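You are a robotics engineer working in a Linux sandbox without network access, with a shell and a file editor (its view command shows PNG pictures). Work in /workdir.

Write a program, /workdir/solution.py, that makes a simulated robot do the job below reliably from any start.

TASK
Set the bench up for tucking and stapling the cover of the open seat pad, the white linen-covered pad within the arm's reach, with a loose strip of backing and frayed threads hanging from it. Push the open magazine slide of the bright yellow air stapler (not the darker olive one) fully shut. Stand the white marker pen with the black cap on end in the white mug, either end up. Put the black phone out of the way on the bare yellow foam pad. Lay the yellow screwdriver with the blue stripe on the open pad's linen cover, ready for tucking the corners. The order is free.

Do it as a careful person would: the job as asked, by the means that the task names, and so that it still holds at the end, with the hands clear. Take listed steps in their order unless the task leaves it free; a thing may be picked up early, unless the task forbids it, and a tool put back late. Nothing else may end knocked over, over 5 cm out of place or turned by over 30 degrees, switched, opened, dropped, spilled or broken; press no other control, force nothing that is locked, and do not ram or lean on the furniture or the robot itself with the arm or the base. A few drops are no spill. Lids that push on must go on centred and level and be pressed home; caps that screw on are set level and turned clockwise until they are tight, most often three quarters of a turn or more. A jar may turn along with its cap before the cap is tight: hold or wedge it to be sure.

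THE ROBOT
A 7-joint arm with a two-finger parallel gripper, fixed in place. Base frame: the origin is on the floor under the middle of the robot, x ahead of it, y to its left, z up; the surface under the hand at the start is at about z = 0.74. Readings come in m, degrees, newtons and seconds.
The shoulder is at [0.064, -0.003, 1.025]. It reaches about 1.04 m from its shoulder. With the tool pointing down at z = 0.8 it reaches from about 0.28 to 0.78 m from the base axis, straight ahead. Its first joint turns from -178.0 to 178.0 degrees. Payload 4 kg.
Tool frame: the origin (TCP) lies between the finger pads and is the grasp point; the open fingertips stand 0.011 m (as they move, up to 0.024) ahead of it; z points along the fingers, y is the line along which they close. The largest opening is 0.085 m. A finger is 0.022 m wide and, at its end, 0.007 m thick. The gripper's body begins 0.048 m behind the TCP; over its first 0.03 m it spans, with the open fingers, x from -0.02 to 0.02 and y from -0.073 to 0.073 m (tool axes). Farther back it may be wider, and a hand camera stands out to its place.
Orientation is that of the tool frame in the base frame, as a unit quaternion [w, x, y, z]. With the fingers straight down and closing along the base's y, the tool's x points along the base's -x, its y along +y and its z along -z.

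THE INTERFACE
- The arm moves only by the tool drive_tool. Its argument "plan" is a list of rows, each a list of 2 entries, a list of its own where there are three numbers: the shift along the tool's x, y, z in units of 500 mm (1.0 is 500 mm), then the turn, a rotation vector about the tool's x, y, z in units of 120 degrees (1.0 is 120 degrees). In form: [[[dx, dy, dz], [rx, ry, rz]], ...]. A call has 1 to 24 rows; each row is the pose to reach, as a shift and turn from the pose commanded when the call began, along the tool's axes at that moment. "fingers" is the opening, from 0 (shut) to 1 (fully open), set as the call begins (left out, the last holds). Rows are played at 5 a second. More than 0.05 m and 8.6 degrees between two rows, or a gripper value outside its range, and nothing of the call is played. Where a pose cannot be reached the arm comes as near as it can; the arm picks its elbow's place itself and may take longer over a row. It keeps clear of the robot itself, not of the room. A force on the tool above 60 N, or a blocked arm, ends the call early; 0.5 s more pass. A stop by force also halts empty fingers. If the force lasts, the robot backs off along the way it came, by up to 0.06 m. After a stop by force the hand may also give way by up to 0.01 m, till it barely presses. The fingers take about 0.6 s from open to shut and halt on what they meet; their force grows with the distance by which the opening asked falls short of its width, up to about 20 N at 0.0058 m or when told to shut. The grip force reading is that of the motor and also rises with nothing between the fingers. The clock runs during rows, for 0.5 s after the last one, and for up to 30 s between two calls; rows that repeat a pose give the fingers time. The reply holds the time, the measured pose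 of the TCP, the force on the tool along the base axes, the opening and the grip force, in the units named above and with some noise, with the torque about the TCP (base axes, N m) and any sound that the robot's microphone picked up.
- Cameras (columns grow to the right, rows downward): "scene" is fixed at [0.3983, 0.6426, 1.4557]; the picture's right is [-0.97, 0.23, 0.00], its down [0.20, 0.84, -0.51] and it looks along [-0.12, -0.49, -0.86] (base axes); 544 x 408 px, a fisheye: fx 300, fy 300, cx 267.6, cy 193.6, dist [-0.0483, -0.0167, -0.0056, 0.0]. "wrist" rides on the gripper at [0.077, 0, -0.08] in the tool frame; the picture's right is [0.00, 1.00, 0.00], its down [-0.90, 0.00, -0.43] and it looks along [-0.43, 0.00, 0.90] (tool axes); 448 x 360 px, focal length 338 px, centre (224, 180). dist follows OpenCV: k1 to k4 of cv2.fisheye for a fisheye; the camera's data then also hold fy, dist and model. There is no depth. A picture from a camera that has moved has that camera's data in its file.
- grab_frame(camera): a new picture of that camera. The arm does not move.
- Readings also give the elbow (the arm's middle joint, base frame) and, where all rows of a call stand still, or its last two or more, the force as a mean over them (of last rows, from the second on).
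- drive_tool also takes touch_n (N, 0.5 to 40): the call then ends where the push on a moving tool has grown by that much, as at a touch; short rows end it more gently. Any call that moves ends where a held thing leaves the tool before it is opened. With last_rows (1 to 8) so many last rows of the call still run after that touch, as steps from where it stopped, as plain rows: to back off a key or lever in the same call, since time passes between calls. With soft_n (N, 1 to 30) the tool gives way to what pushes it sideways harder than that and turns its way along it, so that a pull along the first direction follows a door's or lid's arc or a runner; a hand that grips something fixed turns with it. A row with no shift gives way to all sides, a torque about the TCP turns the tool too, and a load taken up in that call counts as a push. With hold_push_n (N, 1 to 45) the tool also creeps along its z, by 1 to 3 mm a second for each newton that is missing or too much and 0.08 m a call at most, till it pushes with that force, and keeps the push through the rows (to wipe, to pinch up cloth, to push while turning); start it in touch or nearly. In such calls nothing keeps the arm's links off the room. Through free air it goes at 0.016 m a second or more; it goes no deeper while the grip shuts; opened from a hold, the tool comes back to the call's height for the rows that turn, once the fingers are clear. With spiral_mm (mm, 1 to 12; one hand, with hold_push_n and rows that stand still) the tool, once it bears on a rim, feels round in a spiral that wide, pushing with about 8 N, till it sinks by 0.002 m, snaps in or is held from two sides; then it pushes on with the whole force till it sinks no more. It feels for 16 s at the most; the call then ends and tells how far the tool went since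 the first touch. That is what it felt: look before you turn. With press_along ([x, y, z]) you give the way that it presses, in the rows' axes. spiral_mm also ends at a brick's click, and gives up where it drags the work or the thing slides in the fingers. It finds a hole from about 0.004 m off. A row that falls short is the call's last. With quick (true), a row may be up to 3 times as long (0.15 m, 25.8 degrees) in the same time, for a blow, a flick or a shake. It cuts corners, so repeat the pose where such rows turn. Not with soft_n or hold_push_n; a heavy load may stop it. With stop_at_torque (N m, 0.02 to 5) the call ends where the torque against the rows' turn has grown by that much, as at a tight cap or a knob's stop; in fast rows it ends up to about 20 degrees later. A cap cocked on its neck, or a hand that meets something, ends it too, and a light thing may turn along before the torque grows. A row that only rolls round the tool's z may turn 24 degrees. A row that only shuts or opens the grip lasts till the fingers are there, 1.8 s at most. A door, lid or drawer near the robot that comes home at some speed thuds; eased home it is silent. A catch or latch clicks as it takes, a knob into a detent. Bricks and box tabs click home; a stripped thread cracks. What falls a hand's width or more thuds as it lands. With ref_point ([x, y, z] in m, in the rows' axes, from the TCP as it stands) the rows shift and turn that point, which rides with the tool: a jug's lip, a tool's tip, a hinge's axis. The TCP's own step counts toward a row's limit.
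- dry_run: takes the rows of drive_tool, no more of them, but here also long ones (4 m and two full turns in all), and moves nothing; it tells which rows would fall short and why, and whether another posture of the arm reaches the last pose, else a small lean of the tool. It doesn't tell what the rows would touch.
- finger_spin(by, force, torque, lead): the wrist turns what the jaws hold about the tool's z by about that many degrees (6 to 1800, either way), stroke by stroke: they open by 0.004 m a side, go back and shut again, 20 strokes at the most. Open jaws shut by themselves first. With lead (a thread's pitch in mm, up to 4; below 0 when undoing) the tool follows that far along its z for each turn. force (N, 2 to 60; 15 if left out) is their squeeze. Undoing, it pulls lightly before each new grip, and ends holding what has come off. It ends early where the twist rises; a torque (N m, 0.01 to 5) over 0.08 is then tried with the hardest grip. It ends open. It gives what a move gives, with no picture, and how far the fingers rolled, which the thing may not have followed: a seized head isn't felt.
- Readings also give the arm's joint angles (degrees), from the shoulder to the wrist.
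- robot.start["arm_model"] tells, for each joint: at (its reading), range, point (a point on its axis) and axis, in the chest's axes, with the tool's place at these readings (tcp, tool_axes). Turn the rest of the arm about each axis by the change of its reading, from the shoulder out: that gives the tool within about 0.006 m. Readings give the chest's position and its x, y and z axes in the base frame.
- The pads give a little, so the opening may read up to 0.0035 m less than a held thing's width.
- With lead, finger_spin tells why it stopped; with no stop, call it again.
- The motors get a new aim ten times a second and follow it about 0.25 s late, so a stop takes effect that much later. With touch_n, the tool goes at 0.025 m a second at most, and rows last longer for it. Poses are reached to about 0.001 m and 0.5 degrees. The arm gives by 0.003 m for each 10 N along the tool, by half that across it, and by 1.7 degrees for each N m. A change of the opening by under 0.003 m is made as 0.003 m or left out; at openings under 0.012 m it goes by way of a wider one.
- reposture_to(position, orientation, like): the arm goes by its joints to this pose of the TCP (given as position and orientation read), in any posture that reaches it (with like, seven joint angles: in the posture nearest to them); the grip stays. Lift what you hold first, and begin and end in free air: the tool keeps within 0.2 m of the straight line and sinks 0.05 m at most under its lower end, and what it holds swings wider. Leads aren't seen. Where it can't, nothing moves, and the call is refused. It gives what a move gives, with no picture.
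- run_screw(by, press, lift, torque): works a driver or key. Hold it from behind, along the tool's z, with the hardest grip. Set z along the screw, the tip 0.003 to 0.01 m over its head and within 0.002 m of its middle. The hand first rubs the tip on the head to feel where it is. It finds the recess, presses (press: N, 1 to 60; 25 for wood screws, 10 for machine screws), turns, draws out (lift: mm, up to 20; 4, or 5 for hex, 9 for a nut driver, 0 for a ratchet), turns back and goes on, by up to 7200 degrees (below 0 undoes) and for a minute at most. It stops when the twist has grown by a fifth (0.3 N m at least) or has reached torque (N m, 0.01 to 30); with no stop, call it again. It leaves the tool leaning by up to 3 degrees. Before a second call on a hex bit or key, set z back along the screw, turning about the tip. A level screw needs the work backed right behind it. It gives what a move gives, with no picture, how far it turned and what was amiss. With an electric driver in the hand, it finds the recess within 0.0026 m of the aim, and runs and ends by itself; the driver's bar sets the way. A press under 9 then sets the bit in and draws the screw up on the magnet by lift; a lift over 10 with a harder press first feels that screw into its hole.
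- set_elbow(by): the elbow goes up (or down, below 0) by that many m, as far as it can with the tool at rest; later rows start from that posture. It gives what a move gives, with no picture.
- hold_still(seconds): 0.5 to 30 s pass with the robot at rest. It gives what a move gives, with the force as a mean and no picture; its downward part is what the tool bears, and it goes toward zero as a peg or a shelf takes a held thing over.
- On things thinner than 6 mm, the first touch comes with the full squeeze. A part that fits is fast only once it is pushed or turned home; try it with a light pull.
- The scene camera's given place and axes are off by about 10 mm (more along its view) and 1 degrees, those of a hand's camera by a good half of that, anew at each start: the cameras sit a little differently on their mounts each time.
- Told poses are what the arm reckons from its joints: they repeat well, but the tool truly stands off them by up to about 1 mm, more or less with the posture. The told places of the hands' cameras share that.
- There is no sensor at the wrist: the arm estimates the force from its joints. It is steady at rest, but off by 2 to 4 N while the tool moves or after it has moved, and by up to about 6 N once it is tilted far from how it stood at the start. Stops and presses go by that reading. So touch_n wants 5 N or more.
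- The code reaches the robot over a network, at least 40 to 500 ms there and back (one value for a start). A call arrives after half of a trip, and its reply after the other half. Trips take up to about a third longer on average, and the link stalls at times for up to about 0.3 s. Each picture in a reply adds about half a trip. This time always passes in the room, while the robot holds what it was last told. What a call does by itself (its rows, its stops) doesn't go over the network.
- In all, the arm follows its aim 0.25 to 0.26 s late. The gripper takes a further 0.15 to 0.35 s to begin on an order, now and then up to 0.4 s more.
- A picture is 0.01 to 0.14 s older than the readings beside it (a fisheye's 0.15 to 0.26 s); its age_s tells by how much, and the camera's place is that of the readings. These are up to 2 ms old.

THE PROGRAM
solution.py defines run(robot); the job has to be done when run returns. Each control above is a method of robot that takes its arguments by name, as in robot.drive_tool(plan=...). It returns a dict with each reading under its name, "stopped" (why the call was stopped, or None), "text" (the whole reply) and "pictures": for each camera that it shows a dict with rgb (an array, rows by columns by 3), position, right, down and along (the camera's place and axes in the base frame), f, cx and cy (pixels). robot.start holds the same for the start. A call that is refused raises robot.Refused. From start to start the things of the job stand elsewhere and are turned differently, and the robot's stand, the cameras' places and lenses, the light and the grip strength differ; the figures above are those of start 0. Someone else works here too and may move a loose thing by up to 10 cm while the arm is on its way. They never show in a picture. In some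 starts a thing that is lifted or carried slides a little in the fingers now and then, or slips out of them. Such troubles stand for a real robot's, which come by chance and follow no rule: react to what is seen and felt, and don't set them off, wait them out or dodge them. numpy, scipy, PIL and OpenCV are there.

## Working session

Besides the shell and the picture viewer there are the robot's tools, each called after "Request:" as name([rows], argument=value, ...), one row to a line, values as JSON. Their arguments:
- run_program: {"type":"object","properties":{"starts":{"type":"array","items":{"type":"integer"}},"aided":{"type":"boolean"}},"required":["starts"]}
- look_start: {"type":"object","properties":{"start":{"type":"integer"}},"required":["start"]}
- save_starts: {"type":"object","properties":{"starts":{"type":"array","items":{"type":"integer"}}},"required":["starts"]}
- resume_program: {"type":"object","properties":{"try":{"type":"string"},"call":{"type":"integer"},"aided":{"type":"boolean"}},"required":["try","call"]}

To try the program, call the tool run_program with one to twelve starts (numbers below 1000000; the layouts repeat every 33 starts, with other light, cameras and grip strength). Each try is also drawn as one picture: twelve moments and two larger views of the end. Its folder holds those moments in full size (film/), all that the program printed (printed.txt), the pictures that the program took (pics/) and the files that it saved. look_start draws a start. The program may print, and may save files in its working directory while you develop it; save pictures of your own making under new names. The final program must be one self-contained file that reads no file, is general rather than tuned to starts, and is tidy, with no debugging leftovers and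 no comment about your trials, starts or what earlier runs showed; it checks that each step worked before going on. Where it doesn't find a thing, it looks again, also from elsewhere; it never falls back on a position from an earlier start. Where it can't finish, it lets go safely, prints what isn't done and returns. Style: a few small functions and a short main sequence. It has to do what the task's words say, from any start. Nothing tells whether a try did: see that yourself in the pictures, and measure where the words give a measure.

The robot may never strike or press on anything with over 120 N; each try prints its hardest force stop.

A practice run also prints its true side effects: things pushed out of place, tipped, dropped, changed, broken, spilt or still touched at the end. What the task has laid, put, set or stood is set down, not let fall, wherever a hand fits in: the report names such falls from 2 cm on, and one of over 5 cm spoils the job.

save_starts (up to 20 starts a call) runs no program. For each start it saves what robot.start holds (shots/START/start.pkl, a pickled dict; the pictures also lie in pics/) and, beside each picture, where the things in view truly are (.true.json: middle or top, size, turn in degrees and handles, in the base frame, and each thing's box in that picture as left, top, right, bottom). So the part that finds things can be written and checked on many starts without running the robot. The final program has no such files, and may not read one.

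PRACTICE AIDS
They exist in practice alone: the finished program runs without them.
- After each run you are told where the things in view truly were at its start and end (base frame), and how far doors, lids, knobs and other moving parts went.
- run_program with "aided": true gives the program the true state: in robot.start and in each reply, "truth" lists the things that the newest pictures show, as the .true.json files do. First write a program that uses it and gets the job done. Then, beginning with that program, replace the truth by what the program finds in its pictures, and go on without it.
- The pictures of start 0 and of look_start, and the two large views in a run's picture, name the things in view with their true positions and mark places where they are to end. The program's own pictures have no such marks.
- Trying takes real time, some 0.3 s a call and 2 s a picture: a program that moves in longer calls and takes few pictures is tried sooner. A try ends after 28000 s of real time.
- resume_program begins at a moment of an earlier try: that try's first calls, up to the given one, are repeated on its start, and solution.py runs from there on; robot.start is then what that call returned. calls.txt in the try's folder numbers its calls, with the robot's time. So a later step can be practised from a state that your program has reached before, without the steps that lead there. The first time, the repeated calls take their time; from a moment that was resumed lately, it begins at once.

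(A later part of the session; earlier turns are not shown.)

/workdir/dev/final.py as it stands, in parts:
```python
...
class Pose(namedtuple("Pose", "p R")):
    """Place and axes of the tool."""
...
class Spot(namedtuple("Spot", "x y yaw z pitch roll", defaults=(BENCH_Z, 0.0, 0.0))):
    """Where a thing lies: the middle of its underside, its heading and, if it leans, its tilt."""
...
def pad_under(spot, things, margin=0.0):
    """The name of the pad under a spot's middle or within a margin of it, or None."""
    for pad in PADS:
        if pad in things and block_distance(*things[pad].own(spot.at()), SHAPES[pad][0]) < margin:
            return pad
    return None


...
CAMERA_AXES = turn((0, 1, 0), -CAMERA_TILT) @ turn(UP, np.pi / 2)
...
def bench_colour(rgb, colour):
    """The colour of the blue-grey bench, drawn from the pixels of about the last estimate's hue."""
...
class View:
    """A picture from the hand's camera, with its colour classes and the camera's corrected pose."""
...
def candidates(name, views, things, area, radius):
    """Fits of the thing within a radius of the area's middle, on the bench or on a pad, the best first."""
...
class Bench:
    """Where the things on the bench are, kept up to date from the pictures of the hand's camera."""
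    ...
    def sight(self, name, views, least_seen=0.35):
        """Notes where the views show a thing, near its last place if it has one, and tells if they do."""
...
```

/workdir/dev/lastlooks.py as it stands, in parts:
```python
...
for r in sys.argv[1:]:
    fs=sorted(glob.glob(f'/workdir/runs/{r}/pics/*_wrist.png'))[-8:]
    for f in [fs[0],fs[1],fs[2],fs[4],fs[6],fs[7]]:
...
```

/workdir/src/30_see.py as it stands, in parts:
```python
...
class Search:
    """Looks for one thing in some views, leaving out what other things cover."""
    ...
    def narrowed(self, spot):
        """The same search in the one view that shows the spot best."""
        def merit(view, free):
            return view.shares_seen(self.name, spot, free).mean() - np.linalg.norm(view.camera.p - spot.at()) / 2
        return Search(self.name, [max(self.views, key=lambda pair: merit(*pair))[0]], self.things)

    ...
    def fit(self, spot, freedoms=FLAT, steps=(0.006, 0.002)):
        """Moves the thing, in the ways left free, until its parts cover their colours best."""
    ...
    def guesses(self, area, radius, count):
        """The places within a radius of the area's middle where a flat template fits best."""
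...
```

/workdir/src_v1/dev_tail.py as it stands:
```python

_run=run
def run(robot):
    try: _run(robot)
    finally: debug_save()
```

View /workdir/viz/a.png

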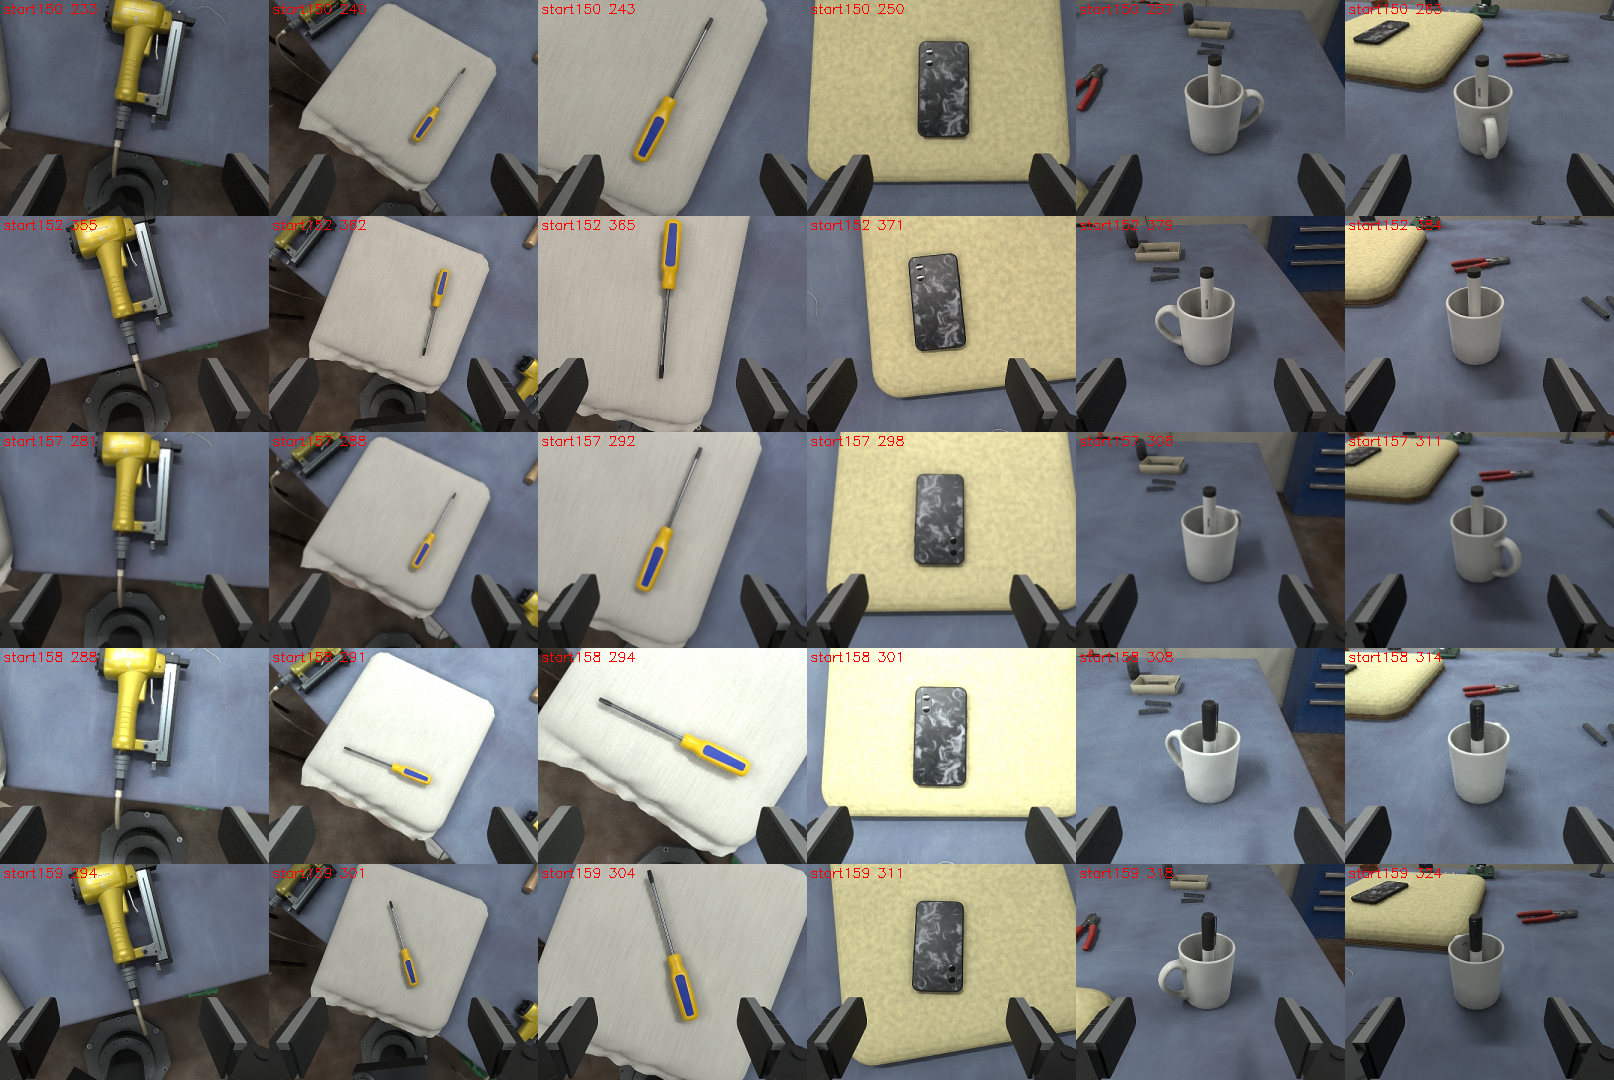

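Request:
run_program(starts=[162,163,164,167,170,173,176,179,182])

```text
start 162: the program ran to its end; ended at 442 s after 218 calls; force stops 0; side effects: none; picture: runs/033_start162/film.png
truly, at the start (base frame, m): yellow air stapler magazine slide middle [0.488, 0.132, 0.762], slid to 0.08 (shut 0.0, open 0.11); mobile phone middle [0.58, -0.006, 0.745], turned 95.0 degrees; foam of the bare seat pad top [1.03, 0.05, 0.796], turned -94.0 degrees; marker pen middle [0.51, -0.244, 0.749], turned -100.0 degrees; mug middle [0.604, -0.326, 0.787], turned -77.0 degrees; blue-striped screwdriver middle [0.707, 0.336, 0.755], turned -173.0 degrees; linen cover middle [0.567, 0.699, 0.778], its own corners [[0.24, 0.814, 0.743], [0.428, 0.423, 0.751], [0.848, 0.567, 0.742], [0.717, 0.969, 0.742]], 83% lying open; yellow air stapler hose coupler middle [0.469, 0.21, 0.762], turned -90.0 degrees; yellow air stapler middle [0.595, 0.191, 0.762], turned -90.0 degrees; yellow air stapler trigger middle [0.623, 0.17, 0.762], turned to -0.0 degrees (shut 0.0, open 14.0)
truly, at the end (base frame, m): yellow air stapler magazine slide middle [0.568, 0.132, 0.762], slid to -0.0 (shut 0.0, open 0.11); mobile phone middle [0.939, -0.044, 0.801], turned 90.0 degrees; foam of the bare seat pad top [1.03, 0.05, 0.796], turned -94.0 degrees; marker pen middle [0.599, -0.308, 0.814], turned -95.0 degrees; mug middle [0.604, -0.326, 0.787], turned -77.0 degrees; blue-striped screwdriver middle [0.593, 0.581, 0.811], turned -150.0 degrees; linen cover middle [0.567, 0.699, 0.778], its own corners [[0.238, 0.815, 0.747], [0.428, 0.423, 0.751], [0.848, 0.567, 0.742], [0.717, 0.969, 0.742]], 83% lying open
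truly, parts that move: yellow air stapler magazine slide slides from 0 (shut) to 110 (open) mm: 80 at the start, 0 to 80 on the way, -0 at the end; yellow air stapler trigger turns from 0 (shut) to 14 (open) degrees: -0 at the start, -0 to -0 on the way, -0 at the end
Done: shut the stapler's magazine.
Done: lay the screwdriver on the linen pad.
Done: put the phone on the foam pad.
Done: stand the marker in the mug.

start 163: the program ran to its end; ended at 513 s after 245 calls; force stops 0; side effects: none; picture: runs/033_start163/film.png
truly, at the start (base frame, m): yellow air stapler magazine slide middle [0.322, 0.297, 0.762], slid to 0.08 (shut 0.0, open 0.11); mobile phone middle [0.43, 0.214, 0.745], turned 147.0 degrees; foam of the bare seat pad top [0.763, 0.623, 0.796], turned -49.0 degrees; marker pen middle [0.596, 0.001, 0.749], turned -135.0 degrees; mug middle [0.654, 0.211, 0.787], turned 126.0 degrees; blue-striped screwdriver middle [0.341, 0.625, 0.755], turned 48.0 degrees; linen cover middle [-0.023, 0.754, 0.778], its own corners [[-0.336, 0.604, 0.743], [0.074, 0.461, 0.751], [0.269, 0.859, 0.742], [-0.108, 1.051, 0.742]], 83% lying open; yellow air stapler hose coupler middle [0.254, 0.339, 0.762], turned -45.0 degrees
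truly, at the end (base frame, m): yellow air stapler magazine slide middle [0.379, 0.353, 0.762], slid to -0.0 (shut 0.0, open 0.11); mobile phone middle [0.706, 0.561, 0.801], turned 129.0 degrees; foam of the bare seat pad top [0.763, 0.623, 0.796], turned -49.0 degrees; marker pen middle [0.664, 0.196, 0.814], turned 5.0 degrees; mug middle [0.654, 0.211, 0.787], turned 126.0 degrees; blue-striped screwdriver middle [0.08, 0.72, 0.811], turned 70.0 degrees; linen cover middle [-0.023, 0.754, 0.778], its own corners [[-0.337, 0.603, 0.747], [0.074, 0.461, 0.751], [0.269, 0.859, 0.742], [-0.108, 1.051, 0.742]], 83% lying open
truly, parts that move: yellow air stapler magazine slide slides from 0 (shut) to 110 (open) mm: 80 at the start, -0 to 80 on the way, -0 at the end; yellow air stapler trigger turns from 0 (shut) to 14 (open) degrees: -0 at the start, -0 to -0 on the way, -0 at the end
While trying to put the phone on the foam pad: the phone has moved.
Done: shut the stapler's magazine.
Done: lay the screwdriver on the linen pad.
Done: put the phone on the foam pad.
Done: stand the marker in the mug.

start 164: the program ran to its end; ended at 473 s after 223 calls; force stops 0; side effects: none; picture: runs/033_start164/film.png
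truly, at the start (base frame, m): yellow air stapler magazine slide middle [0.464, 0.155, 0.762], slid to 0.08 (shut 0.0, open 0.11); mobile phone middle [0.569, 0.05, 0.745], turned 45.0 degrees; foam of the bare seat pad top [0.905, 0.481, 0.796], turned -49.0 degrees; marker pen middle [0.733, -0.07, 0.749], turned -54.0 degrees; mug middle [0.737, 0.072, 0.787], turned -132.0 degrees; blue-striped screwdriver middle [0.55, 0.524, 0.755], turned 48.0 degrees; linen cover middle [0.119, 0.612, 0.778], its own corners [[-0.194, 0.463, 0.743], [0.216, 0.319, 0.751], [0.41, 0.718, 0.742], [0.033, 0.91, 0.742]], 83% lying open; yellow air stapler hose coupler middle [0.395, 0.198, 0.762], turned -45.0 degrees; yellow air stapler middle [0.497, 0.273, 0.762], turned -45.0 degrees; yellow air stapler trigger middle [0.532, 0.278, 0.762], turned to -0.0 degrees (shut 0.0, open 14.0); backing strip middle [0.01, 0.398, 0.718], its own corners [[-0.165, 0.457, 0.681], [0.161, 0.292, 0.681], [0.184, 0.336, 0.753], [-0.142, 0.502, 0.753]], 60% lying open
truly, at the end (base frame, m): yellow air stapler magazine slide middle [0.52, 0.212, 0.762], slid to -0.0 (shut 0.0, open 0.11); mobile phone middle [0.774, 0.521, 0.8], turned 130.0 degrees; foam of the bare seat pad top [0.905, 0.481, 0.796], turned -49.0 degrees; marker pen middle [0.748, 0.086, 0.814], turned 65.0 degrees; mug middle [0.737, 0.072, 0.787], turned -132.0 degrees; blue-striped screwdriver middle [0.069, 0.648, 0.813], turned 90.0 degrees; linen cover middle [0.119, 0.612, 0.778], its own corners [[-0.196, 0.462, 0.747], [0.215, 0.319, 0.751], [0.41, 0.718, 0.742], [0.033, 0.91, 0.742]], 83% lying open; loose thread middle [0.666, 0.277, 0.741]; yellow air stapler trigger middle [0.532, 0.278, 0.762], turned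 to -0.0 degrees (shut 0.0, open 14.0); yellow air stapler hose coupler middle [0.395, 0.198, 0.762], turned -45.0 degrees
truly, parts that move: yellow air stapler magazine slide slides from 0 (shut) to 110 (open) mm: 80 at the start, -0 to 80 on the way, -0 at the end; yellow air stapler trigger turns from 0 (shut) to 14 (open) degrees: -0 at the start, -0 to -0 on the way, -0 at the end; olive air stapler magazine slide slides from 0 (shut) to 110 (open) mm: 0 at the start, 0 to 0 on the way, 0 at the end; olive air stapler trigger turns from 0 (shut) to 14 (open) degrees: -0 at the start, -0 to -0 on the way, -0 at the end
Done: shut the stapler's magazine.
Done: lay the screwdriver on the linen pad.
Done: put the phone on the foam pad.
Done: stand the marker in the mug.

start 167: the program ran to its end; ended at 828 s after 331 calls; force stops 0; side effects: none; picture: runs/033_start167/film.png
truly, at the start (base frame, m): yellow air stapler magazine slide middle [0.438, -0.118, 0.762], slid to 0.08 (shut 0.0, open 0.11); mobile phone middle [0.428, -0.29, 0.745], turned -89.0 degrees; foam of the bare seat pad top [0.98, -0.2, 0.796], turned -94.0 degrees; marker pen middle [0.496, -0.393, 0.749], turned -169.0 degrees; mug middle [0.635, -0.569, 0.787], turned -56.0 degrees; blue-striped screwdriver middle [0.557, 0.111, 0.755], turned 174.0 degrees; linen cover middle [0.517, 0.449, 0.778], its own corners [[0.19, 0.564, 0.743], [0.378, 0.173, 0.751], [0.798, 0.317, 0.742], [0.667, 0.719, 0.742]], 83% lying open; yellow air stapler hose coupler middle [0.419, -0.04, 0.762], turned -90.0 degrees; yellow air stapler trigger middle [0.573, -0.08, 0.762], turned to -0.0 degrees (shut 0.0, open 14.0); yellow air stapler middle [0.544, -0.059,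 0.762], turned -90.0 degrees; loose thread middle [0.667, -0.176, 0.741]
truly, at the end (base frame, m): yellow air stapler magazine slide middle [0.518, -0.118, 0.762], slid to 0.0001 (shut 0.0, open 0.11); mobile phone middle [0.915, -0.092, 0.801], turned 80.0 degrees; foam of the bare seat pad top [0.98, -0.2, 0.796], turned -94.0 degrees; marker pen middle [0.624, -0.55, 0.814], turned 5.0 degrees; mug middle [0.635, -0.569, 0.787], turned -56.0 degrees; blue-striped screwdriver middle [0.556, 0.349, 0.811], turned -160.0 degrees; linen cover middle [0.517, 0.449, 0.778], its own corners [[0.188, 0.565, 0.747], [0.378, 0.173, 0.751], [0.798, 0.317, 0.742], [0.667, 0.719, 0.742]], 83% lying open
truly, parts that move: yellow air stapler magazine slide slides from 0 (shut) to 110 (open) mm: 80 at the start, 0.1 to 80 on the way, 0.1 at the end; yellow air stapler trigger turns from 0 (shut) to 14 (open) degrees: -0 at the start, -0 to -0 on the way, -0 at the end; olive air stapler magazine slide slides from 0 (shut) to 110 (open) mm: 0 at the start, 0 to 0 on the way, 0 at the end
While trying to stand the marker in the mug: the thing slipped out of the fingers.
While trying to stand the marker in the mug: the thing slipped out of the fingers.
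Done: shut the stapler's magazine.
Done: lay the screwdriver on the linen pad.
Done: put the phone on the foam pad.
Done: stand the marker in the mug.

start 170: the program ran to its end; ended at 494 s after 224 calls; force stops 0; side effects: none; picture: runs/033_start170/film.png
truly, at the start (base frame, m): yellow air stapler magazine slide middle [0.438, 0.082, 0.762], slid to 0.08 (shut 0.0, open 0.11); mobile phone middle [0.457, -0.027, 0.745], turned 89.0 degrees; foam of the bare seat pad top [0.98, 0.0, 0.796], turned -94.0 degrees; marker pen middle [0.394, -0.388, 0.749], turned -78.0 degrees; mug middle [0.551, -0.256, 0.787], turned 94.0 degrees; blue-striped screwdriver middle [0.736, 0.302, 0.755], turned 6.0 degrees; linen cover middle [0.517, 0.649, 0.778], its own corners [[0.19, 0.764, 0.743], [0.378, 0.373, 0.751], [0.798, 0.517, 0.742], [0.667, 0.919, 0.742]], 83% lying open; yellow air stapler middle [0.545, 0.141, 0.762], turned -90.0 degrees; yellow air stapler trigger middle [0.573, 0.12, 0.762], turned to -0.0 degrees (shut 0.0, open 14.0); yellow air stapler hose coupler middle [0.419, 0.16, 0.762], turned -90.0 degrees; loose thread middle [0.667, 0.024, 0.741]
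truly, at the end (base frame, m): yellow air stapler magazine slide middle [0.518, 0.082, 0.762], slid to -0.0 (shut 0.0, open 0.11); mobile phone middle [0.913, -0.072, 0.801], turned -99.0 degrees; foam of the bare seat pad top [0.98, 0.0, 0.796], turned -94.0 degrees; marker pen middle [0.55, -0.274, 0.814], turned 13.0 degrees; mug middle [0.551, -0.256, 0.787], turned 94.0 degrees; blue-striped screwdriver middle [0.556, 0.573, 0.812], turned 30.0 degrees; linen cover middle [0.517, 0.649, 0.778], its own corners [[0.188, 0.765, 0.747], [0.378, 0.373, 0.751], [0.798, 0.517, 0.742], [0.667, 0.919, 0.742]], 83% lying open
truly, parts that move: yellow air stapler magazine slide slides from 0 (shut) to 110 (open) mm: 80 at the start, -0 to 80 on the way, -0 at the end; yellow air stapler trigger turns from 0 (shut) to 14 (open) degrees: -0 at the start, -0 to -0 on the way, -0 at the end; press ram slides from 0 (shut) to 66 (open) mm: -0 at the start, -0 to -0 on the way, -0 at the end
Done: shut the stapler's magazine.
Done: lay the screwdriver on the linen pad.
Done: put the phone on the foam pad.
Done: stand the marker in the mug.

start 173: the program ran to its end; ended at 455 s after 219 calls; force stops 0; side effects: none; picture: runs/033_start173/film.png
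truly, at the start (base frame, m): yellow air stapler magazine slide middle [0.367, -0.251, 0.762], slid to 0.08 (shut 0.0, open 0.11); mobile phone middle [0.344, -0.43, 0.745], turned -158.0 degrees; foam of the bare seat pad top [0.693, -0.693, 0.796], turned -139.0 degrees; marker pen middle [0.281, -0.595, 0.749], turned 26.0 degrees; mug middle [0.119, -0.551, 0.787], turned -36.0 degrees; blue-striped screwdriver middle [0.559, -0.146, 0.755], turned 143.0 degrees; linen cover middle [0.824, 0.093, 0.778], its own corners [[0.675, 0.406, 0.743], [0.531, -0.003, 0.751], [0.93, -0.198, 0.742], [1.122, 0.179, 0.742]], 83% lying open; yellow air stapler hose coupler middle [0.41, -0.183, 0.762], turned -135.0 degrees; yellow air stapler middle [0.485, -0.285, 0.762], turned -135.0 degrees; yellow air stapler trigger middle [0.49, -0.32, 0.762], turned to -0.0 degrees (shut 0.0, open 14.0)
truly, at the end (base frame, m): yellow air stapler magazine slide middle [0.424, -0.308, 0.762], slid to -0.0 (shut 0.0, open 0.11); mobile phone middle [0.632, -0.65, 0.801], turned -140.0 degrees; foam of the bare seat pad top [0.693, -0.693, 0.796], turned -139.0 degrees; marker pen middle [0.105, -0.539, 0.814], turned -177.0 degrees; mug middle [0.119, -0.551, 0.787], turned -36.0 degrees; blue-striped screwdriver middle [0.728, 0.142, 0.811], turned 70.0 degrees; linen cover middle [0.824, 0.093, 0.778], its own corners [[0.675, 0.406, 0.744], [0.531, -0.003, 0.751], [0.93, -0.198, 0.742], [1.122, 0.179, 0.742]], 83% lying open
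truly, parts that move: yellow air stapler magazine slide slides from 0 (shut) to 110 (open) mm: 80 at the start, -0 to 80 on the way, -0 at the end; yellow air stapler trigger turns from 0 (shut) to 14 (open) degrees: -0 at the start, -0 to -0 on the way, -0 at the end; olive air stapler magazine slide slides from 0 (shut) to 110 (open) mm: 0 at the start, 0 to 0 on the way, 0 at the end
Done: shut the stapler's magazine.
Done: lay the screwdriver on the linen pad.
Done: put the phone on the foam pad.
Done: stand the marker in the mug.

start 176: the program ran to its end; ended at 1379 s after 648 calls; force stops 0; side effects: mug tipped; mug was pushed out of place; picture: runs/033_start176/film.png
truly, at the start (base frame, m): yellow air stapler magazine slide middle [0.534, 0.155, 0.762], slid to 0.08 (shut 0.0, open 0.11); mobile phone middle [0.692, 0.059, 0.745], turned 47.0 degrees; foam of the bare seat pad top [0.976, 0.481, 0.796], turned -49.0 degrees; marker pen middle [0.769, -0.105, 0.749], turned 30.0 degrees; mug middle [0.788, 0.153, 0.787], turned -113.0 degrees; blue-striped screwdriver middle [0.632, 0.386, 0.755], turned -45.0 degrees; linen cover middle [0.19, 0.612, 0.778], its own corners [[-0.123, 0.463, 0.743], [0.286, 0.319, 0.751], [0.481, 0.718, 0.742], [0.104, 0.91, 0.742]], 83% lying open; yellow air stapler hose coupler middle [0.466, 0.197, 0.762], turned -45.0 degrees
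truly, at the end (base frame, m): yellow air stapler magazine slide middle [0.591, 0.212, 0.762], slid to -0.0 (shut 0.0, open 0.11); mobile phone middle [0.845, 0.522, 0.8], turned 130.0 degrees; foam of the bare seat pad top [0.976, 0.481, 0.796], turned -49.0 degrees; marker pen middle [0.769, -0.105, 0.749], turned 30.0 degrees; mug middle [0.882, 0.179, 0.777], turned -107.0 degrees; blue-striped screwdriver middle [0.195, 0.604, 0.813], turned 0.0 degrees; linen cover middle [0.19, 0.612, 0.778], its own corners [[-0.125, 0.462, 0.747], [0.286, 0.319, 0.751], [0.481, 0.718, 0.742], [0.104, 0.91, 0.742]], 83% lying open
truly, parts that move: yellow air stapler magazine slide slides from 0 (shut) to 110 (open) mm: 80 at the start, -0 to 80 on the way, -0 at the end; yellow air stapler trigger turns from 0 (shut) to 14 (open) degrees: -0 at the start, -0 to -0 on the way, -0 at the end; olive air stapler magazine slide slides from 0 (shut) to 110 (open) mm: 0 at the start, 0 to 0 on the way, 0 at the end
While trying to put the phone on the foam pad: the arm was stopped while carrying the phone.
While trying to stand the marker in the mug: the mug was not found.
While trying to stand the marker in the mug: the mug was not found.
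While trying to stand the marker in the mug: the mug was not found.
While trying to stand the marker in the mug: the mug was not found.
While trying to stand the marker in the mug: the mug was not found.
While trying to stand the marker in the mug: the mug was not found.
While trying to stand the marker in the mug: the mug was not found.
While trying to stand the marker in the mug: the mug was not found.
While trying to stand the marker in the mug: the mug was not found.
While trying to stand the marker in the mug: the mug was not found.
While trying to stand the marker in the mug: the mug was not found.
While trying to stand the marker in the mug: the mug was not found.
Done: shut the stapler's magazine.
Done: lay the screwdriver on the linen pad.
Done: put the phone on the foam pad.
Not done: stand the marker in the mug (the mug was not found).

start 179: the program ran to its end; ended at 510 s after 239 calls; force stops 0; side effects: none; picture: runs/033_start179/film.png
truly, at the start (base frame, m): yellow air stapler magazine slide middle [0.488, 0.232, 0.762], slid to 0.08 (shut 0.0, open 0.11); mobile phone middle [0.603, 0.103, 0.745], turned -90.0 degrees; foam of the bare seat pad top [1.03, 0.15, 0.796], turned -94.0 degrees; marker pen middle [0.484, 0.082, 0.749], turned -89.0 degrees; mug middle [0.671, -0.144, 0.787], turned 15.0 degrees; blue-striped screwdriver middle [0.533, 0.45, 0.755], turned 174.0 degrees; linen cover middle [0.567, 0.799, 0.778], its own corners [[0.24, 0.914, 0.743], [0.428, 0.523, 0.751], [0.848, 0.667, 0.742], [0.717, 1.069, 0.742]], 83% lying open
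truly, at the end (base frame, m): yellow air stapler magazine slide middle [0.568, 0.232, 0.762], slid to -0.0 (shut 0.0, open 0.11); mobile phone middle [0.939, 0.037, 0.8], turned -90.0 degrees; foam of the bare seat pad top [1.03, 0.15, 0.796], turned -94.0 degrees; marker pen middle [0.653, -0.148, 0.814], turned -64.0 degrees; mug middle [0.671, -0.144, 0.787], turned 15.0 degrees; blue-striped screwdriver middle [0.551, 0.729, 0.813], turned -120.0 degrees; linen cover middle [0.567, 0.799, 0.778], its own corners [[0.238, 0.915, 0.747], [0.428, 0.523, 0.751], [0.848, 0.667, 0.742], [0.717, 1.069, 0.742]], 83% lying open; staple strip middle [0.75, -0.49, 0.745], turned -78.0 degrees; staple strip middle [0.75, -0.535, 0.745], turned -98.0 degrees
truly, parts that move: yellow air stapler magazine slide slides from 0 (shut) to 110 (open) mm: 80 at the start, -0 to 80 on the way, -0 at the end; yellow air stapler trigger turns from 0 (shut) to 14 (open) degrees: -0 at the start, -0 to -0 on the way, -0 at the end; olive air stapler magazine slide slides from 0 (shut) to 110 (open) mm: 0 at the start, 0 to 0 on the way, 0 at the end
While trying to stand the marker in the mug: the marker has moved.
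Done: shut the stapler's magazine.
Done: lay the screwdriver on the linen pad.
Done: put the phone on the foam pad.
Done: stand the marker in the mug.

start 182: the program ran to its end; ended at 470 s after 217 calls; force stops 0; side effects: none; picture: runs/033_start182/film.png
truly, at the start (base frame, m): yellow air stapler magazine slide middle [0.488, -0.068, 0.762], slid to 0.08 (shut 0.0, open 0.11); mobile phone middle [0.592, -0.221, 0.745], turned 66.0 degrees; foam of the bare seat pad top [1.03, -0.15, 0.796], turned -94.0 degrees; marker pen middle [0.598, -0.392, 0.749], turned -30.0 degrees; mug middle [0.604, -0.519, 0.787], turned 80.0 degrees; blue-striped screwdriver middle [0.865, 0.137, 0.755], turned -3.0 degrees; linen cover middle [0.567, 0.499, 0.778], its own corners [[0.24, 0.614, 0.743], [0.428, 0.223, 0.751], [0.848, 0.367, 0.742], [0.717, 0.769, 0.742]], 83% lying open
truly, at the end (base frame, m): yellow air stapler magazine slide middle [0.568, -0.068, 0.762], slid to -0.0 (shut 0.0, open 0.11); mobile phone middle [0.964, -0.05, 0.801], turned 90.0 degrees; foam of the bare seat pad top [1.03, -0.15, 0.796], turned -94.0 degrees; marker pen middle [0.602, -0.535, 0.814], turned -85.0 degrees; mug middle [0.604, -0.519, 0.787], turned 80.0 degrees; blue-striped screwdriver middle [0.57, 0.526, 0.813], turned 40.0 degrees; linen cover middle [0.567, 0.499, 0.778], its own corners [[0.239, 0.614, 0.745], [0.428, 0.223, 0.751], [0.848, 0.367, 0.742], [0.717, 0.769, 0.742]], 83% lying open
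truly, parts that move: yellow air stapler magazine slide slides from 0 (shut) to 110 (open) mm: 80 at the start, -0 to 80 on the way, -0 at the end; yellow air stapler trigger turns from 0 (shut) to 14 (open) degrees: -0 at the start, -0 to -0 on the way, -0 at the end
Done: shut the stapler's magazine.
Done: lay the screwdriver on the linen pad.
Done: put the phone on the foam pad.
Done: stand the marker in the mug.
```

View /workdir/runs/033_start176/film.png

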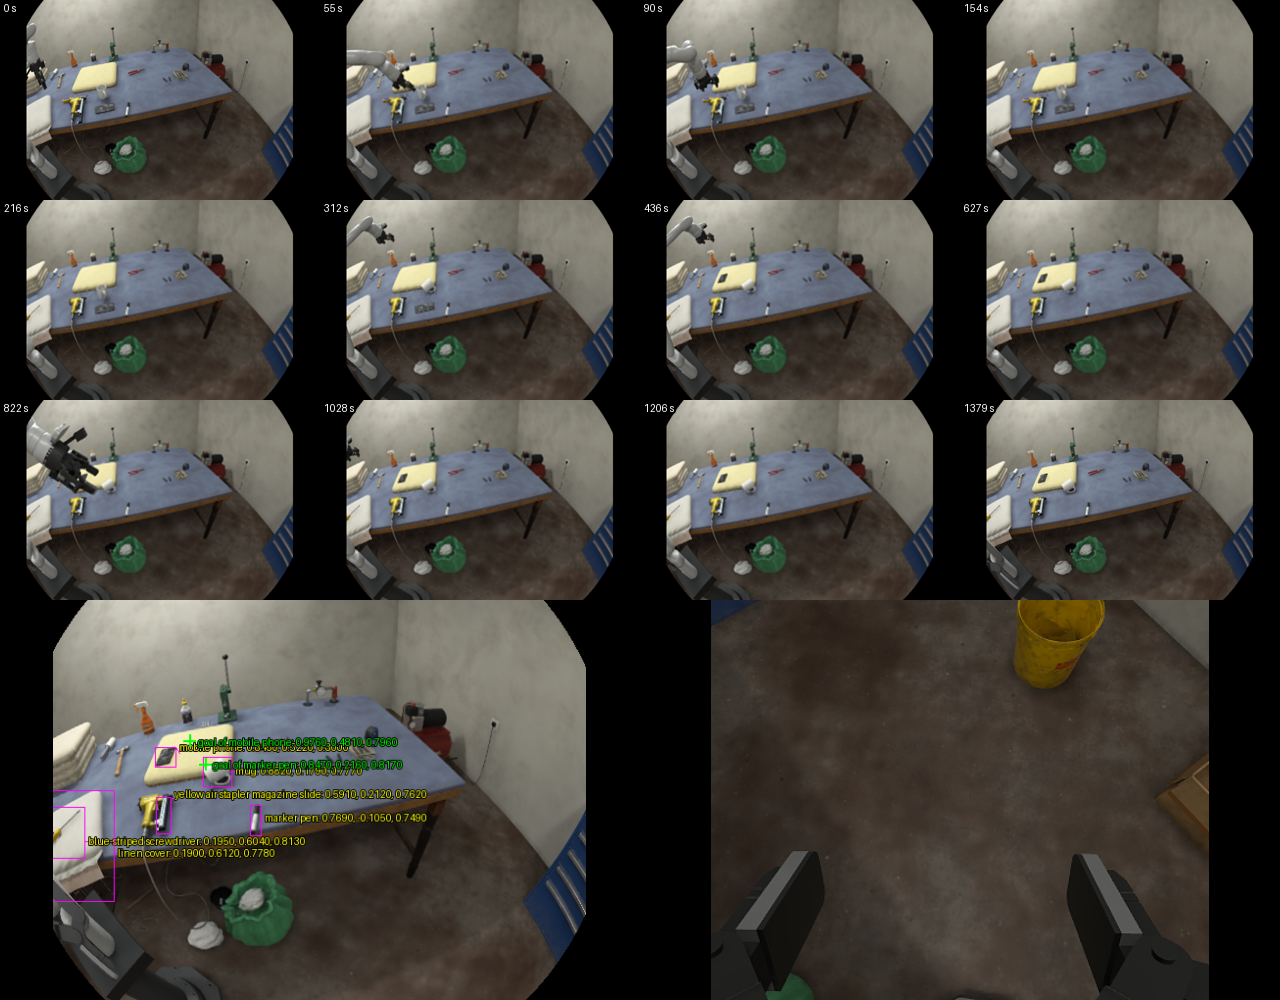

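```bash
cd /workdir; sed -n 105,200p runs/033_start176/calls.txt | awk '{printf "%s %s %s; ", $1,$2,$4}'; echo; ls runs/033_start176/pics/*_wrist.png | sed 's/.*pics.//;s/_wrist.png//' | head -50 | tr '\n' ' '; ls runs/033_start176/film; cat src/dev_tail.py
```

```text
105 241.3 reposture_to; 106 242.4 drive_tool; 107 243.7 hold_still; 108 244.1 grab_frame; 109 252.7 drive_tool; 110 259.1 reposture_to; 111 261.2 drive_tool; 112 262.6 hold_still; 113 262.9 grab_frame; 114 265.3 drive_tool; 115 269.0 drive_tool; 116 270.4 hold_still; 117 270.8 grab_frame; 118 273.3 drive_tool; 119 275.8 drive_tool; 120 278.1 drive_tool; 121 279.4 drive_tool; 122 280.8 drive_tool; 123 281.2 dry_run; 124 286.1 drive_tool; 125 286.4 dry_run; 126 290.9 drive_tool; 127 292.7 drive_tool; 128 294.0 drive_tool; 129 295.6 drive_tool; 130 297.7 drive_tool; 131 299.3 drive_tool; 132 301.0 drive_tool; 133 303.1 drive_tool; 134 312.0 reposture_to; 135 313.4 hold_still; 136 313.8 grab_frame; 137 318.3 reposture_to; 138 319.4 drive_tool; 139 320.7 hold_still; 140 321.1 grab_frame; 141 323.6 drive_tool; 142 330.8 reposture_to; 143 332.7 drive_tool; 144 334.1 hold_still; 145 334.4 grab_frame; 146 336.6 drive_tool; 147 344.0 reposture_to; 148 345.9 drive_tool; 149 347.3 hold_still; 150 347.7 grab_frame; 151 349.7 drive_tool; 152 357.4 reposture_to; 153 359.4 drive_tool; 154 360.7 hold_still; 155 361.1 grab_frame; 156 371.3 drive_tool; 157 381.8 reposture_to; 158 383.8 drive_tool; 159 385.2 hold_still; 160 385.6 grab_frame; 161 387.9 drive_tool; 162 391.6 drive_tool; 163 393.1 hold_still; 164 393.5 grab_frame; 165 395.8 drive_tool; 166 398.4 drive_tool; 167 400.7 drive_tool; 168 401.9 drive_tool; 169 403.4 drive_tool; 170 403.8 dry_run; 171 408.6 drive_tool; 172 413.5 drive_tool; 173 417.2 drive_tool; 174 419.7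 drive_tool; 175 421.8 drive_tool; 176 423.7 drive_tool; 177 426.8 drive_tool; 178 428.4 drive_tool; 179 430.1 drive_tool; 180 431.7 drive_tool; 181 435.9 reposture_to; 182 437.3 hold_still; 183 437.7 grab_frame; 184 441.5 reposture_to; 185 442.9 hold_still; 186 443.2 grab_frame; 187 448.6 reposture_to; 188 450.0 hold_still; 189 450.4 grab_frame; 190 452.9 reposture_to; 191 454.3 hold_still; 192 454.8 grab_frame; 193 457.3 reposture_to; 194 458.7 hold_still; 195 459.1 grab_frame; 196 461.7 reposture_to; 197 463.1 hold_still; 198 463.5 grab_frame; 199 466.0 reposture_to; 200 467.4 hold_still; 
000 004 008 011 015 019 022 027 034 039 045 051 056 062 071 084 088 092 097 102 124 128 131 136 142 146 168 172 178 183 189 195 200 221 224 227 230 233 237 240 243 247 250 253 256 259 262 266 269 272 00_0s.png
01_55s.png
02_90s.png
03_154s.png
04_216s.png
05_312s.png
06_436s.png
07_627s.png
08_822s.png
09_1028s.png
10_1206s.png
11_1379s.png

_run=run
def run(robot):
    if 'wrist' not in robot.start.get('pictures',{}):
        print('resumed',robot.start['arm_model']['at'],robot.start['joint angles'],robot.start['arm_model']['tcp'],robot.start['position'])
        robot.start['pictures']=robot.grab_frame(camera='wrist')['pictures']
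    try: _run(robot)
    finally: debug_save()
```

```bash
cd /workdir; python3 - <<'E'
import cv2,numpy as np
ids=[15,27,34,39,45,51,128,131,136,142,146,168]
ims=[]
for i in ids:
    im=cv2.imread(f'runs/033_start176/pics/{i:03d}_wrist.png'); cv2.putText(im,str(i),(3,15),0,0.6,(0,0,255),2); ims.append(im)
cv2.imwrite('viz/a.png',np.vstack([np.hstack(ims[i:i+4]) for i in range(0,12,4)]))
E
```

```text
(no output)
```

View /workdir/viz/a.png

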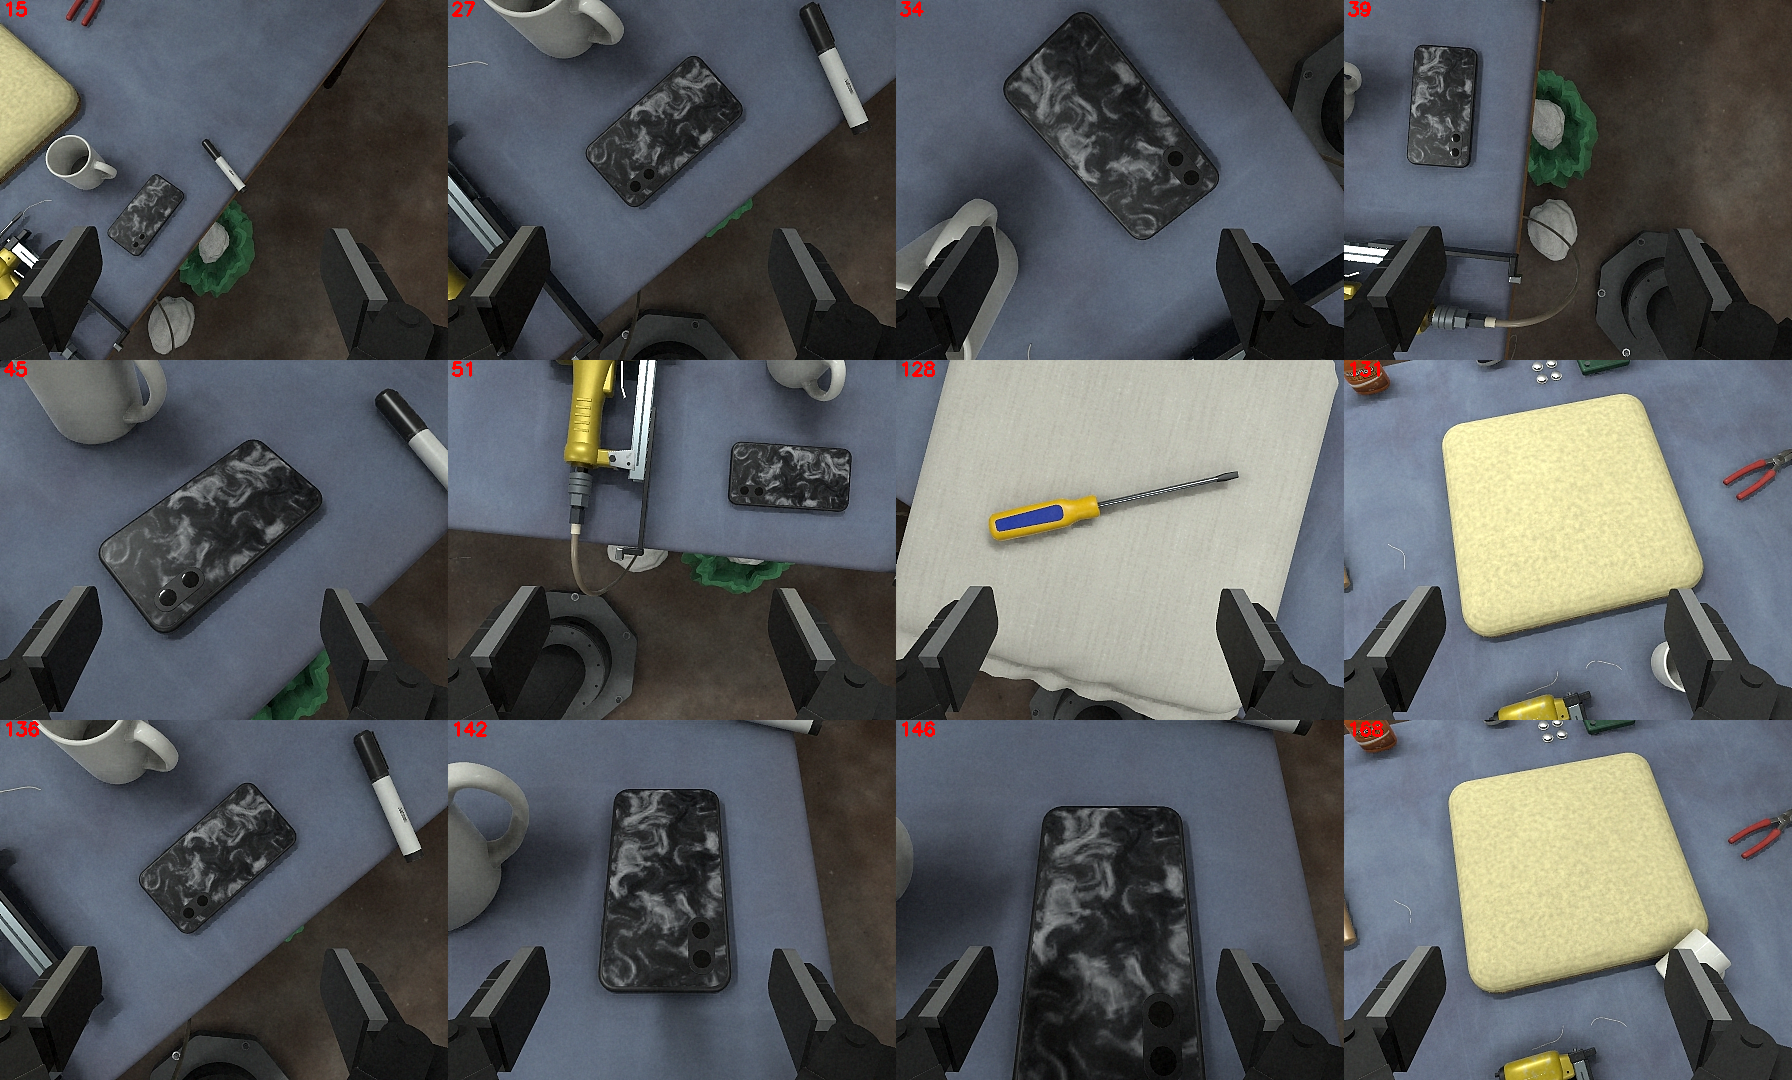

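```bash
cd /workdir; cp solution.py dev/final_v3.py; rm -rf src_v3; cp -r src src_v3; cat > dev/replay.py <<'E'
import sys,json,glob,cv2,numpy as np,importlib.util
def load(path='/workdir/dev/final.py'):
    spec=importlib.util.spec_from_file_location('s',path); s=importlib.util.module_from_spec(spec); spec.loader.exec_module(s); return s
def view(s,run,i,colour,opening=0.085):
    d=json.load(open(f'/workdir/runs/{run}/pics/{i:03d}_wrist.json')); d['rgb']=cv2.imread(f'/workdir/runs/{run}/pics/{i:03d}_wrist.png')[:,:,::-1].copy()
    axes=np.array([d['right'],d['down'],d['along']]).T
    R=axes@s.CAMERA_AXES.T; hand=s.Pose(np.array(d['position'])-R@s.CAMERA_PLACE,R)
    c=s.bench_colour(d['rgb'],colour)
    return s.View(d,hand,opening,c,np.zeros(6)),c
E
cat > /tmp/t.py <<'E'
import sys; sys.path.insert(0,'/workdir/dev')
from replay import *
s=load(); col=np.array([105.,115,135]); vs=[]
for i in (0,4,8,11,15,19,22):
    v,col=view(s,'033_start176',i,col); vs.append(v)
b=s.Bench.__new__(s.Bench); b.things={}; b.dropped=set()
class M: shoulder=np.array([0.064,0,1.025])
b.model=M
for n in s.LEAST_QUALITY:
    if n=='mug':
        for m in s.candidates(n,vs,b.things,s.Spot(0.064,0,0),0.98): print('   ',round(m.quality,2),round(m.seen,2),np.round(m.spot[:4],3))
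    print(n,b.sight(n,vs),n in b.things and np.round(b.things[n][:4],3))
ims=[np.hstack([v.rgb[:,:,::-1],np.uint8(255*np.dstack([v.maps['bench'],v.maps['neutral'],v.maps['white']]))]) for v in vs[2:5]]
cv2.imwrite('/workdir/viz/a.png',np.vstack(ims))
E
python3 /tmp/t.py
```

```text
foam True [0.977 0.482 0.705 0.74 ]
linen True [0.193 0.614 1.119 0.74 ]
stapler True [0.574 0.28  0.779 0.74 ]
    0.37 0.24 [-0.286  1.048  5.939  0.74 ]
    0.13 0.88 [0.33  0.122 2.803 0.74 ]
mug False False
phone True [0.681 0.053 2.387 0.74 ]
marker False False
screwdriver True [0.629 0.396 5.488 0.74 ]
```

View /workdir/viz/a.png

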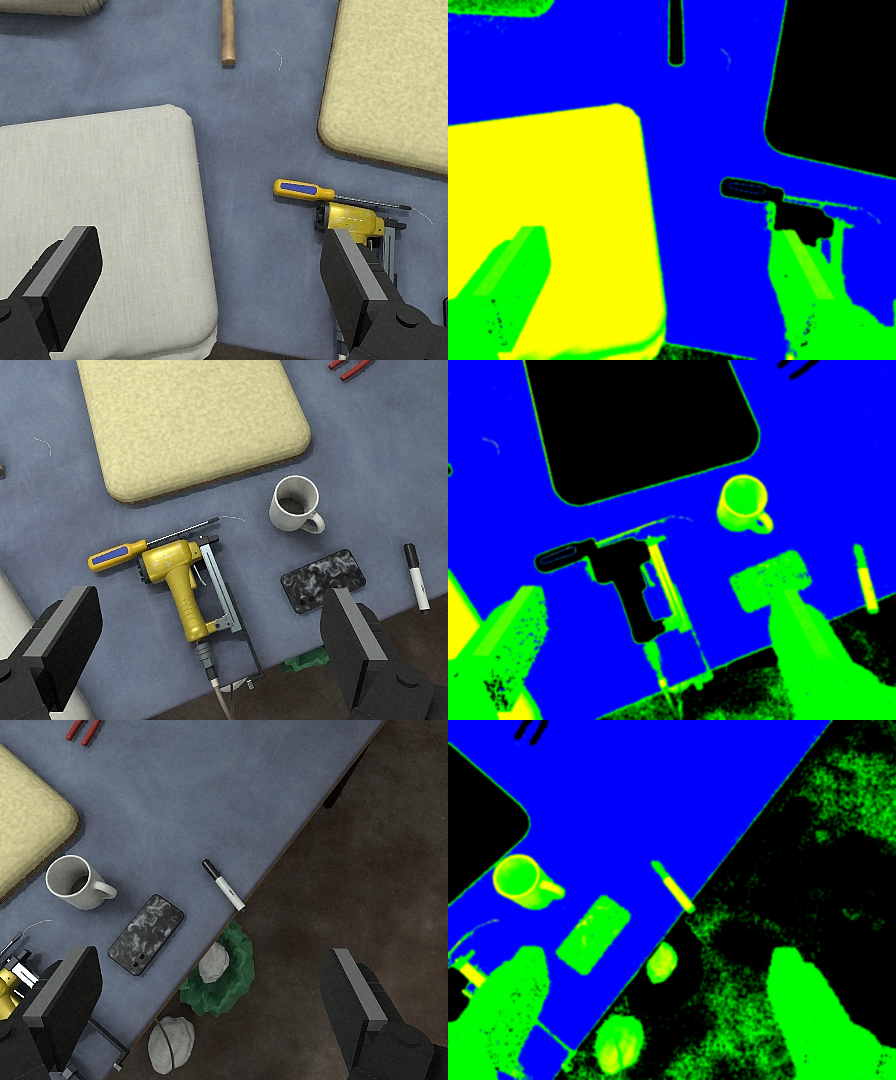

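```bash
cd /workdir; cat > /tmp/t.py <<'E'
import sys; sys.path.insert(0,'/workdir/dev')
from replay import *
s=load(); col=np.array([105.,115,135]); vs=[]
for i in (0,4,8,11,15,19,22):
    v,col=view(s,'033_start176',i,col); vs.append(v)
b=s.Bench.__new__(s.Bench); b.things={}; b.dropped=set()
class M: shoulder=np.array([0.064,0,1.025])
b.model=M
for n in s.LEAST_QUALITY:
    if n in('mug','marker'):
        se=s.Search(n,vs,b.things)
        for g in se.guesses(s.Spot(0.064,0,0),0.98,20):
            m=se.narrowed(g).fit(g)
            print('   ',np.round(g[:3],3),s.pad_under(g,b.things),round(m.quality,2),round(m.seen,2))
    print(n,b.sight(n,vs),n in b.things and np.round(b.things[n][:4],3))
E
python3 /tmp/t.py
```

```text
foam True [0.977 0.482 0.705 0.74 ]
linen True [0.193 0.614 1.119 0.74 ]
stapler True [0.574 0.28  0.779 0.74 ]
    [0.312 0.436 0.524] linen 0.07 1.0
    [0.324 0.46  0.524] linen 0.09 1.0
    [0.284 0.356 4.538] linen 0.0 0.8
    [-0.212  0.94   2.793] None 0.37 0.24
    [0.336 0.116 1.047] None 0.13 0.88
    [-0.012  0.548  2.443] linen 0.0 0.87
    [0.036 0.476 3.316] linen 0.05 0.89
    [0.176 0.404 3.316] linen 0.0 0.83
    [0.772 0.164 4.712] None 0.81 1.0
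    [-4.000e-03  4.960e-01  5.236e+00] linen 0.02 0.89
    [0.    0.588 3.142] linen 0.0 0.97
    [0.096 0.44  3.142] linen 0.07 1.0
    [0.136 0.416 3.142] linen 0.0 0.82
    [0.124 0.812 2.269] linen 0.11 1.0
    [0.132 0.464 4.189] linen 0.0 0.86
    [0.048 0.668 2.269] linen 0.03 1.0
    [0.108 0.784 2.269] linen 0.04 1.0
    [0.036 0.644 2.269] linen 0.0 1.0
    [0.096 0.76  2.269] linen 0.03 1.0
    [0.076 0.72  2.269] linen 0.03 1.0
mug False False
phone True [0.681 0.053 2.387 0.74 ]
    [-0.248  0.788  0.524] None 0.17 0.5
    [ 0.324 -0.056  1.92 ] None 0.12 1.0
    [ 0.312 -0.02   2.094] None 0.12 1.0
    [-0.06   0.88   4.014] None 0.24 1.0
    [-0.032  0.476  2.618] linen 0.11 0.67
    [-0.1    0.836  0.698] None 0.23 1.0
    [ 0.42  -0.3    5.061] None 0.11 1.0
    [ 0.428 -0.324  1.745] None 0.11 1.0
    [-0.172  0.816  3.316] None 0.15 1.0
    [ 0.384 -0.064  3.316] None 0.09 1.0
    [ 0.468 -0.38   2.269] None 0.11 1.0
    [ 0.416 -0.372  0.524] None 0.1 1.0
    [0.312 0.136 3.142] None 0.17 0.83
    [0.336 0.14  0.175] None 0.16 1.0
    [ 0.776 -0.1    0.524] None 0.61 1.0
    [0.056 0.428 5.76 ] None 0.09 1.0
    [0.664 0.288 3.316] None 0.19 0.62
    [-0.116  0.728  5.061] None 0.18 1.0
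    [ 0.74  -0.12   3.665] None 0.44 1.0
    [0.252 0.044 5.585] None 0.22 0.18
marker False False
screwdriver True [0.629 0.396 5.488 0.74 ]
```

```bash
cd /workdir; nproc; ls dev | tr '\n' ' '; echo; grep -H -B1 "TRUE MOVE mug" runs/*/log.txt | cut -c1-170 | head -30; grep -h "TRUE MOVE" runs/*/log.txt | awk '{print $3}' | sort | uniq -c; cat src/aided.py
```

```text
2
base.py calibtest.py calibtest2.py cm.py colours.py ed.py ev.py final.py final.py.mk final.sh final_v3.py handviz.py lastlooks.py lib.py lint.py mk.sh mont.py planall.py replay.py sheet.py shots.py show.py standall.py standtest.py sum.py t10.py t11.py t20.py t6.py t7.py t8.py t9.py tagsheet.py truth.py vis.py 
runs/025_start34/log.txt-  shot 30 still_there/reach_round
runs/025_start34/log.txt:  TRUE MOVE mug [ 0.672 -0.328 -0.489  0.74   0.     0.   ] [ 0.687 -0.251 -0.524  0.74   0.     0.   ]
    108 marker
      1 mug
     93 phone
     73 screwdriver
      6 stapler


def from_truth(truth):
    T={t['name']:t for t in truth}; out={}
    for n,k,dy in (('screwdriver','blue-striped screwdriver',0),('phone','mobile phone',90),('marker','marker pen',0),('mug','mug',0)):
        if k in T:
            t=T[k]; c=np.array(t['centre']); yaw=rad(t['yaw']+dy)
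            if n=='mug': c=c-0.018*heading(yaw)
            out[n]=Spot(c[0],c[1],yaw,t['foot_top_z'][0])
    t=T.get('foam of the bare seat pad')
    if t: out['foam']=Spot(t['top'][0],t['top'][1],rad(t['yaw']))
    t=T.get('linen cover')
    if t:
        d=np.subtract(t['own_corners'][2],t['own_corners'][1]); out['linen']=Spot(t['centre'][0],t['centre'][1],np.arctan2(d[1],d[0]))
    t=T.get('yellow air stapler magazine slide')
    if t:
        yaw=np.arctan2(-t['axis'][1],-t['axis'][0]); h=np.array(t['handles'][0])-0.003*heading(yaw)-0.002*heading(yaw+np.pi/2)
        out['slide']=Spot(h[0],h[1],yaw); c=out['slide'].at(t['now']-SLIDE_SHUT_U,-SLIDE_V); out['stapler']=Spot(c[0],c[1],yaw)
    return out
```

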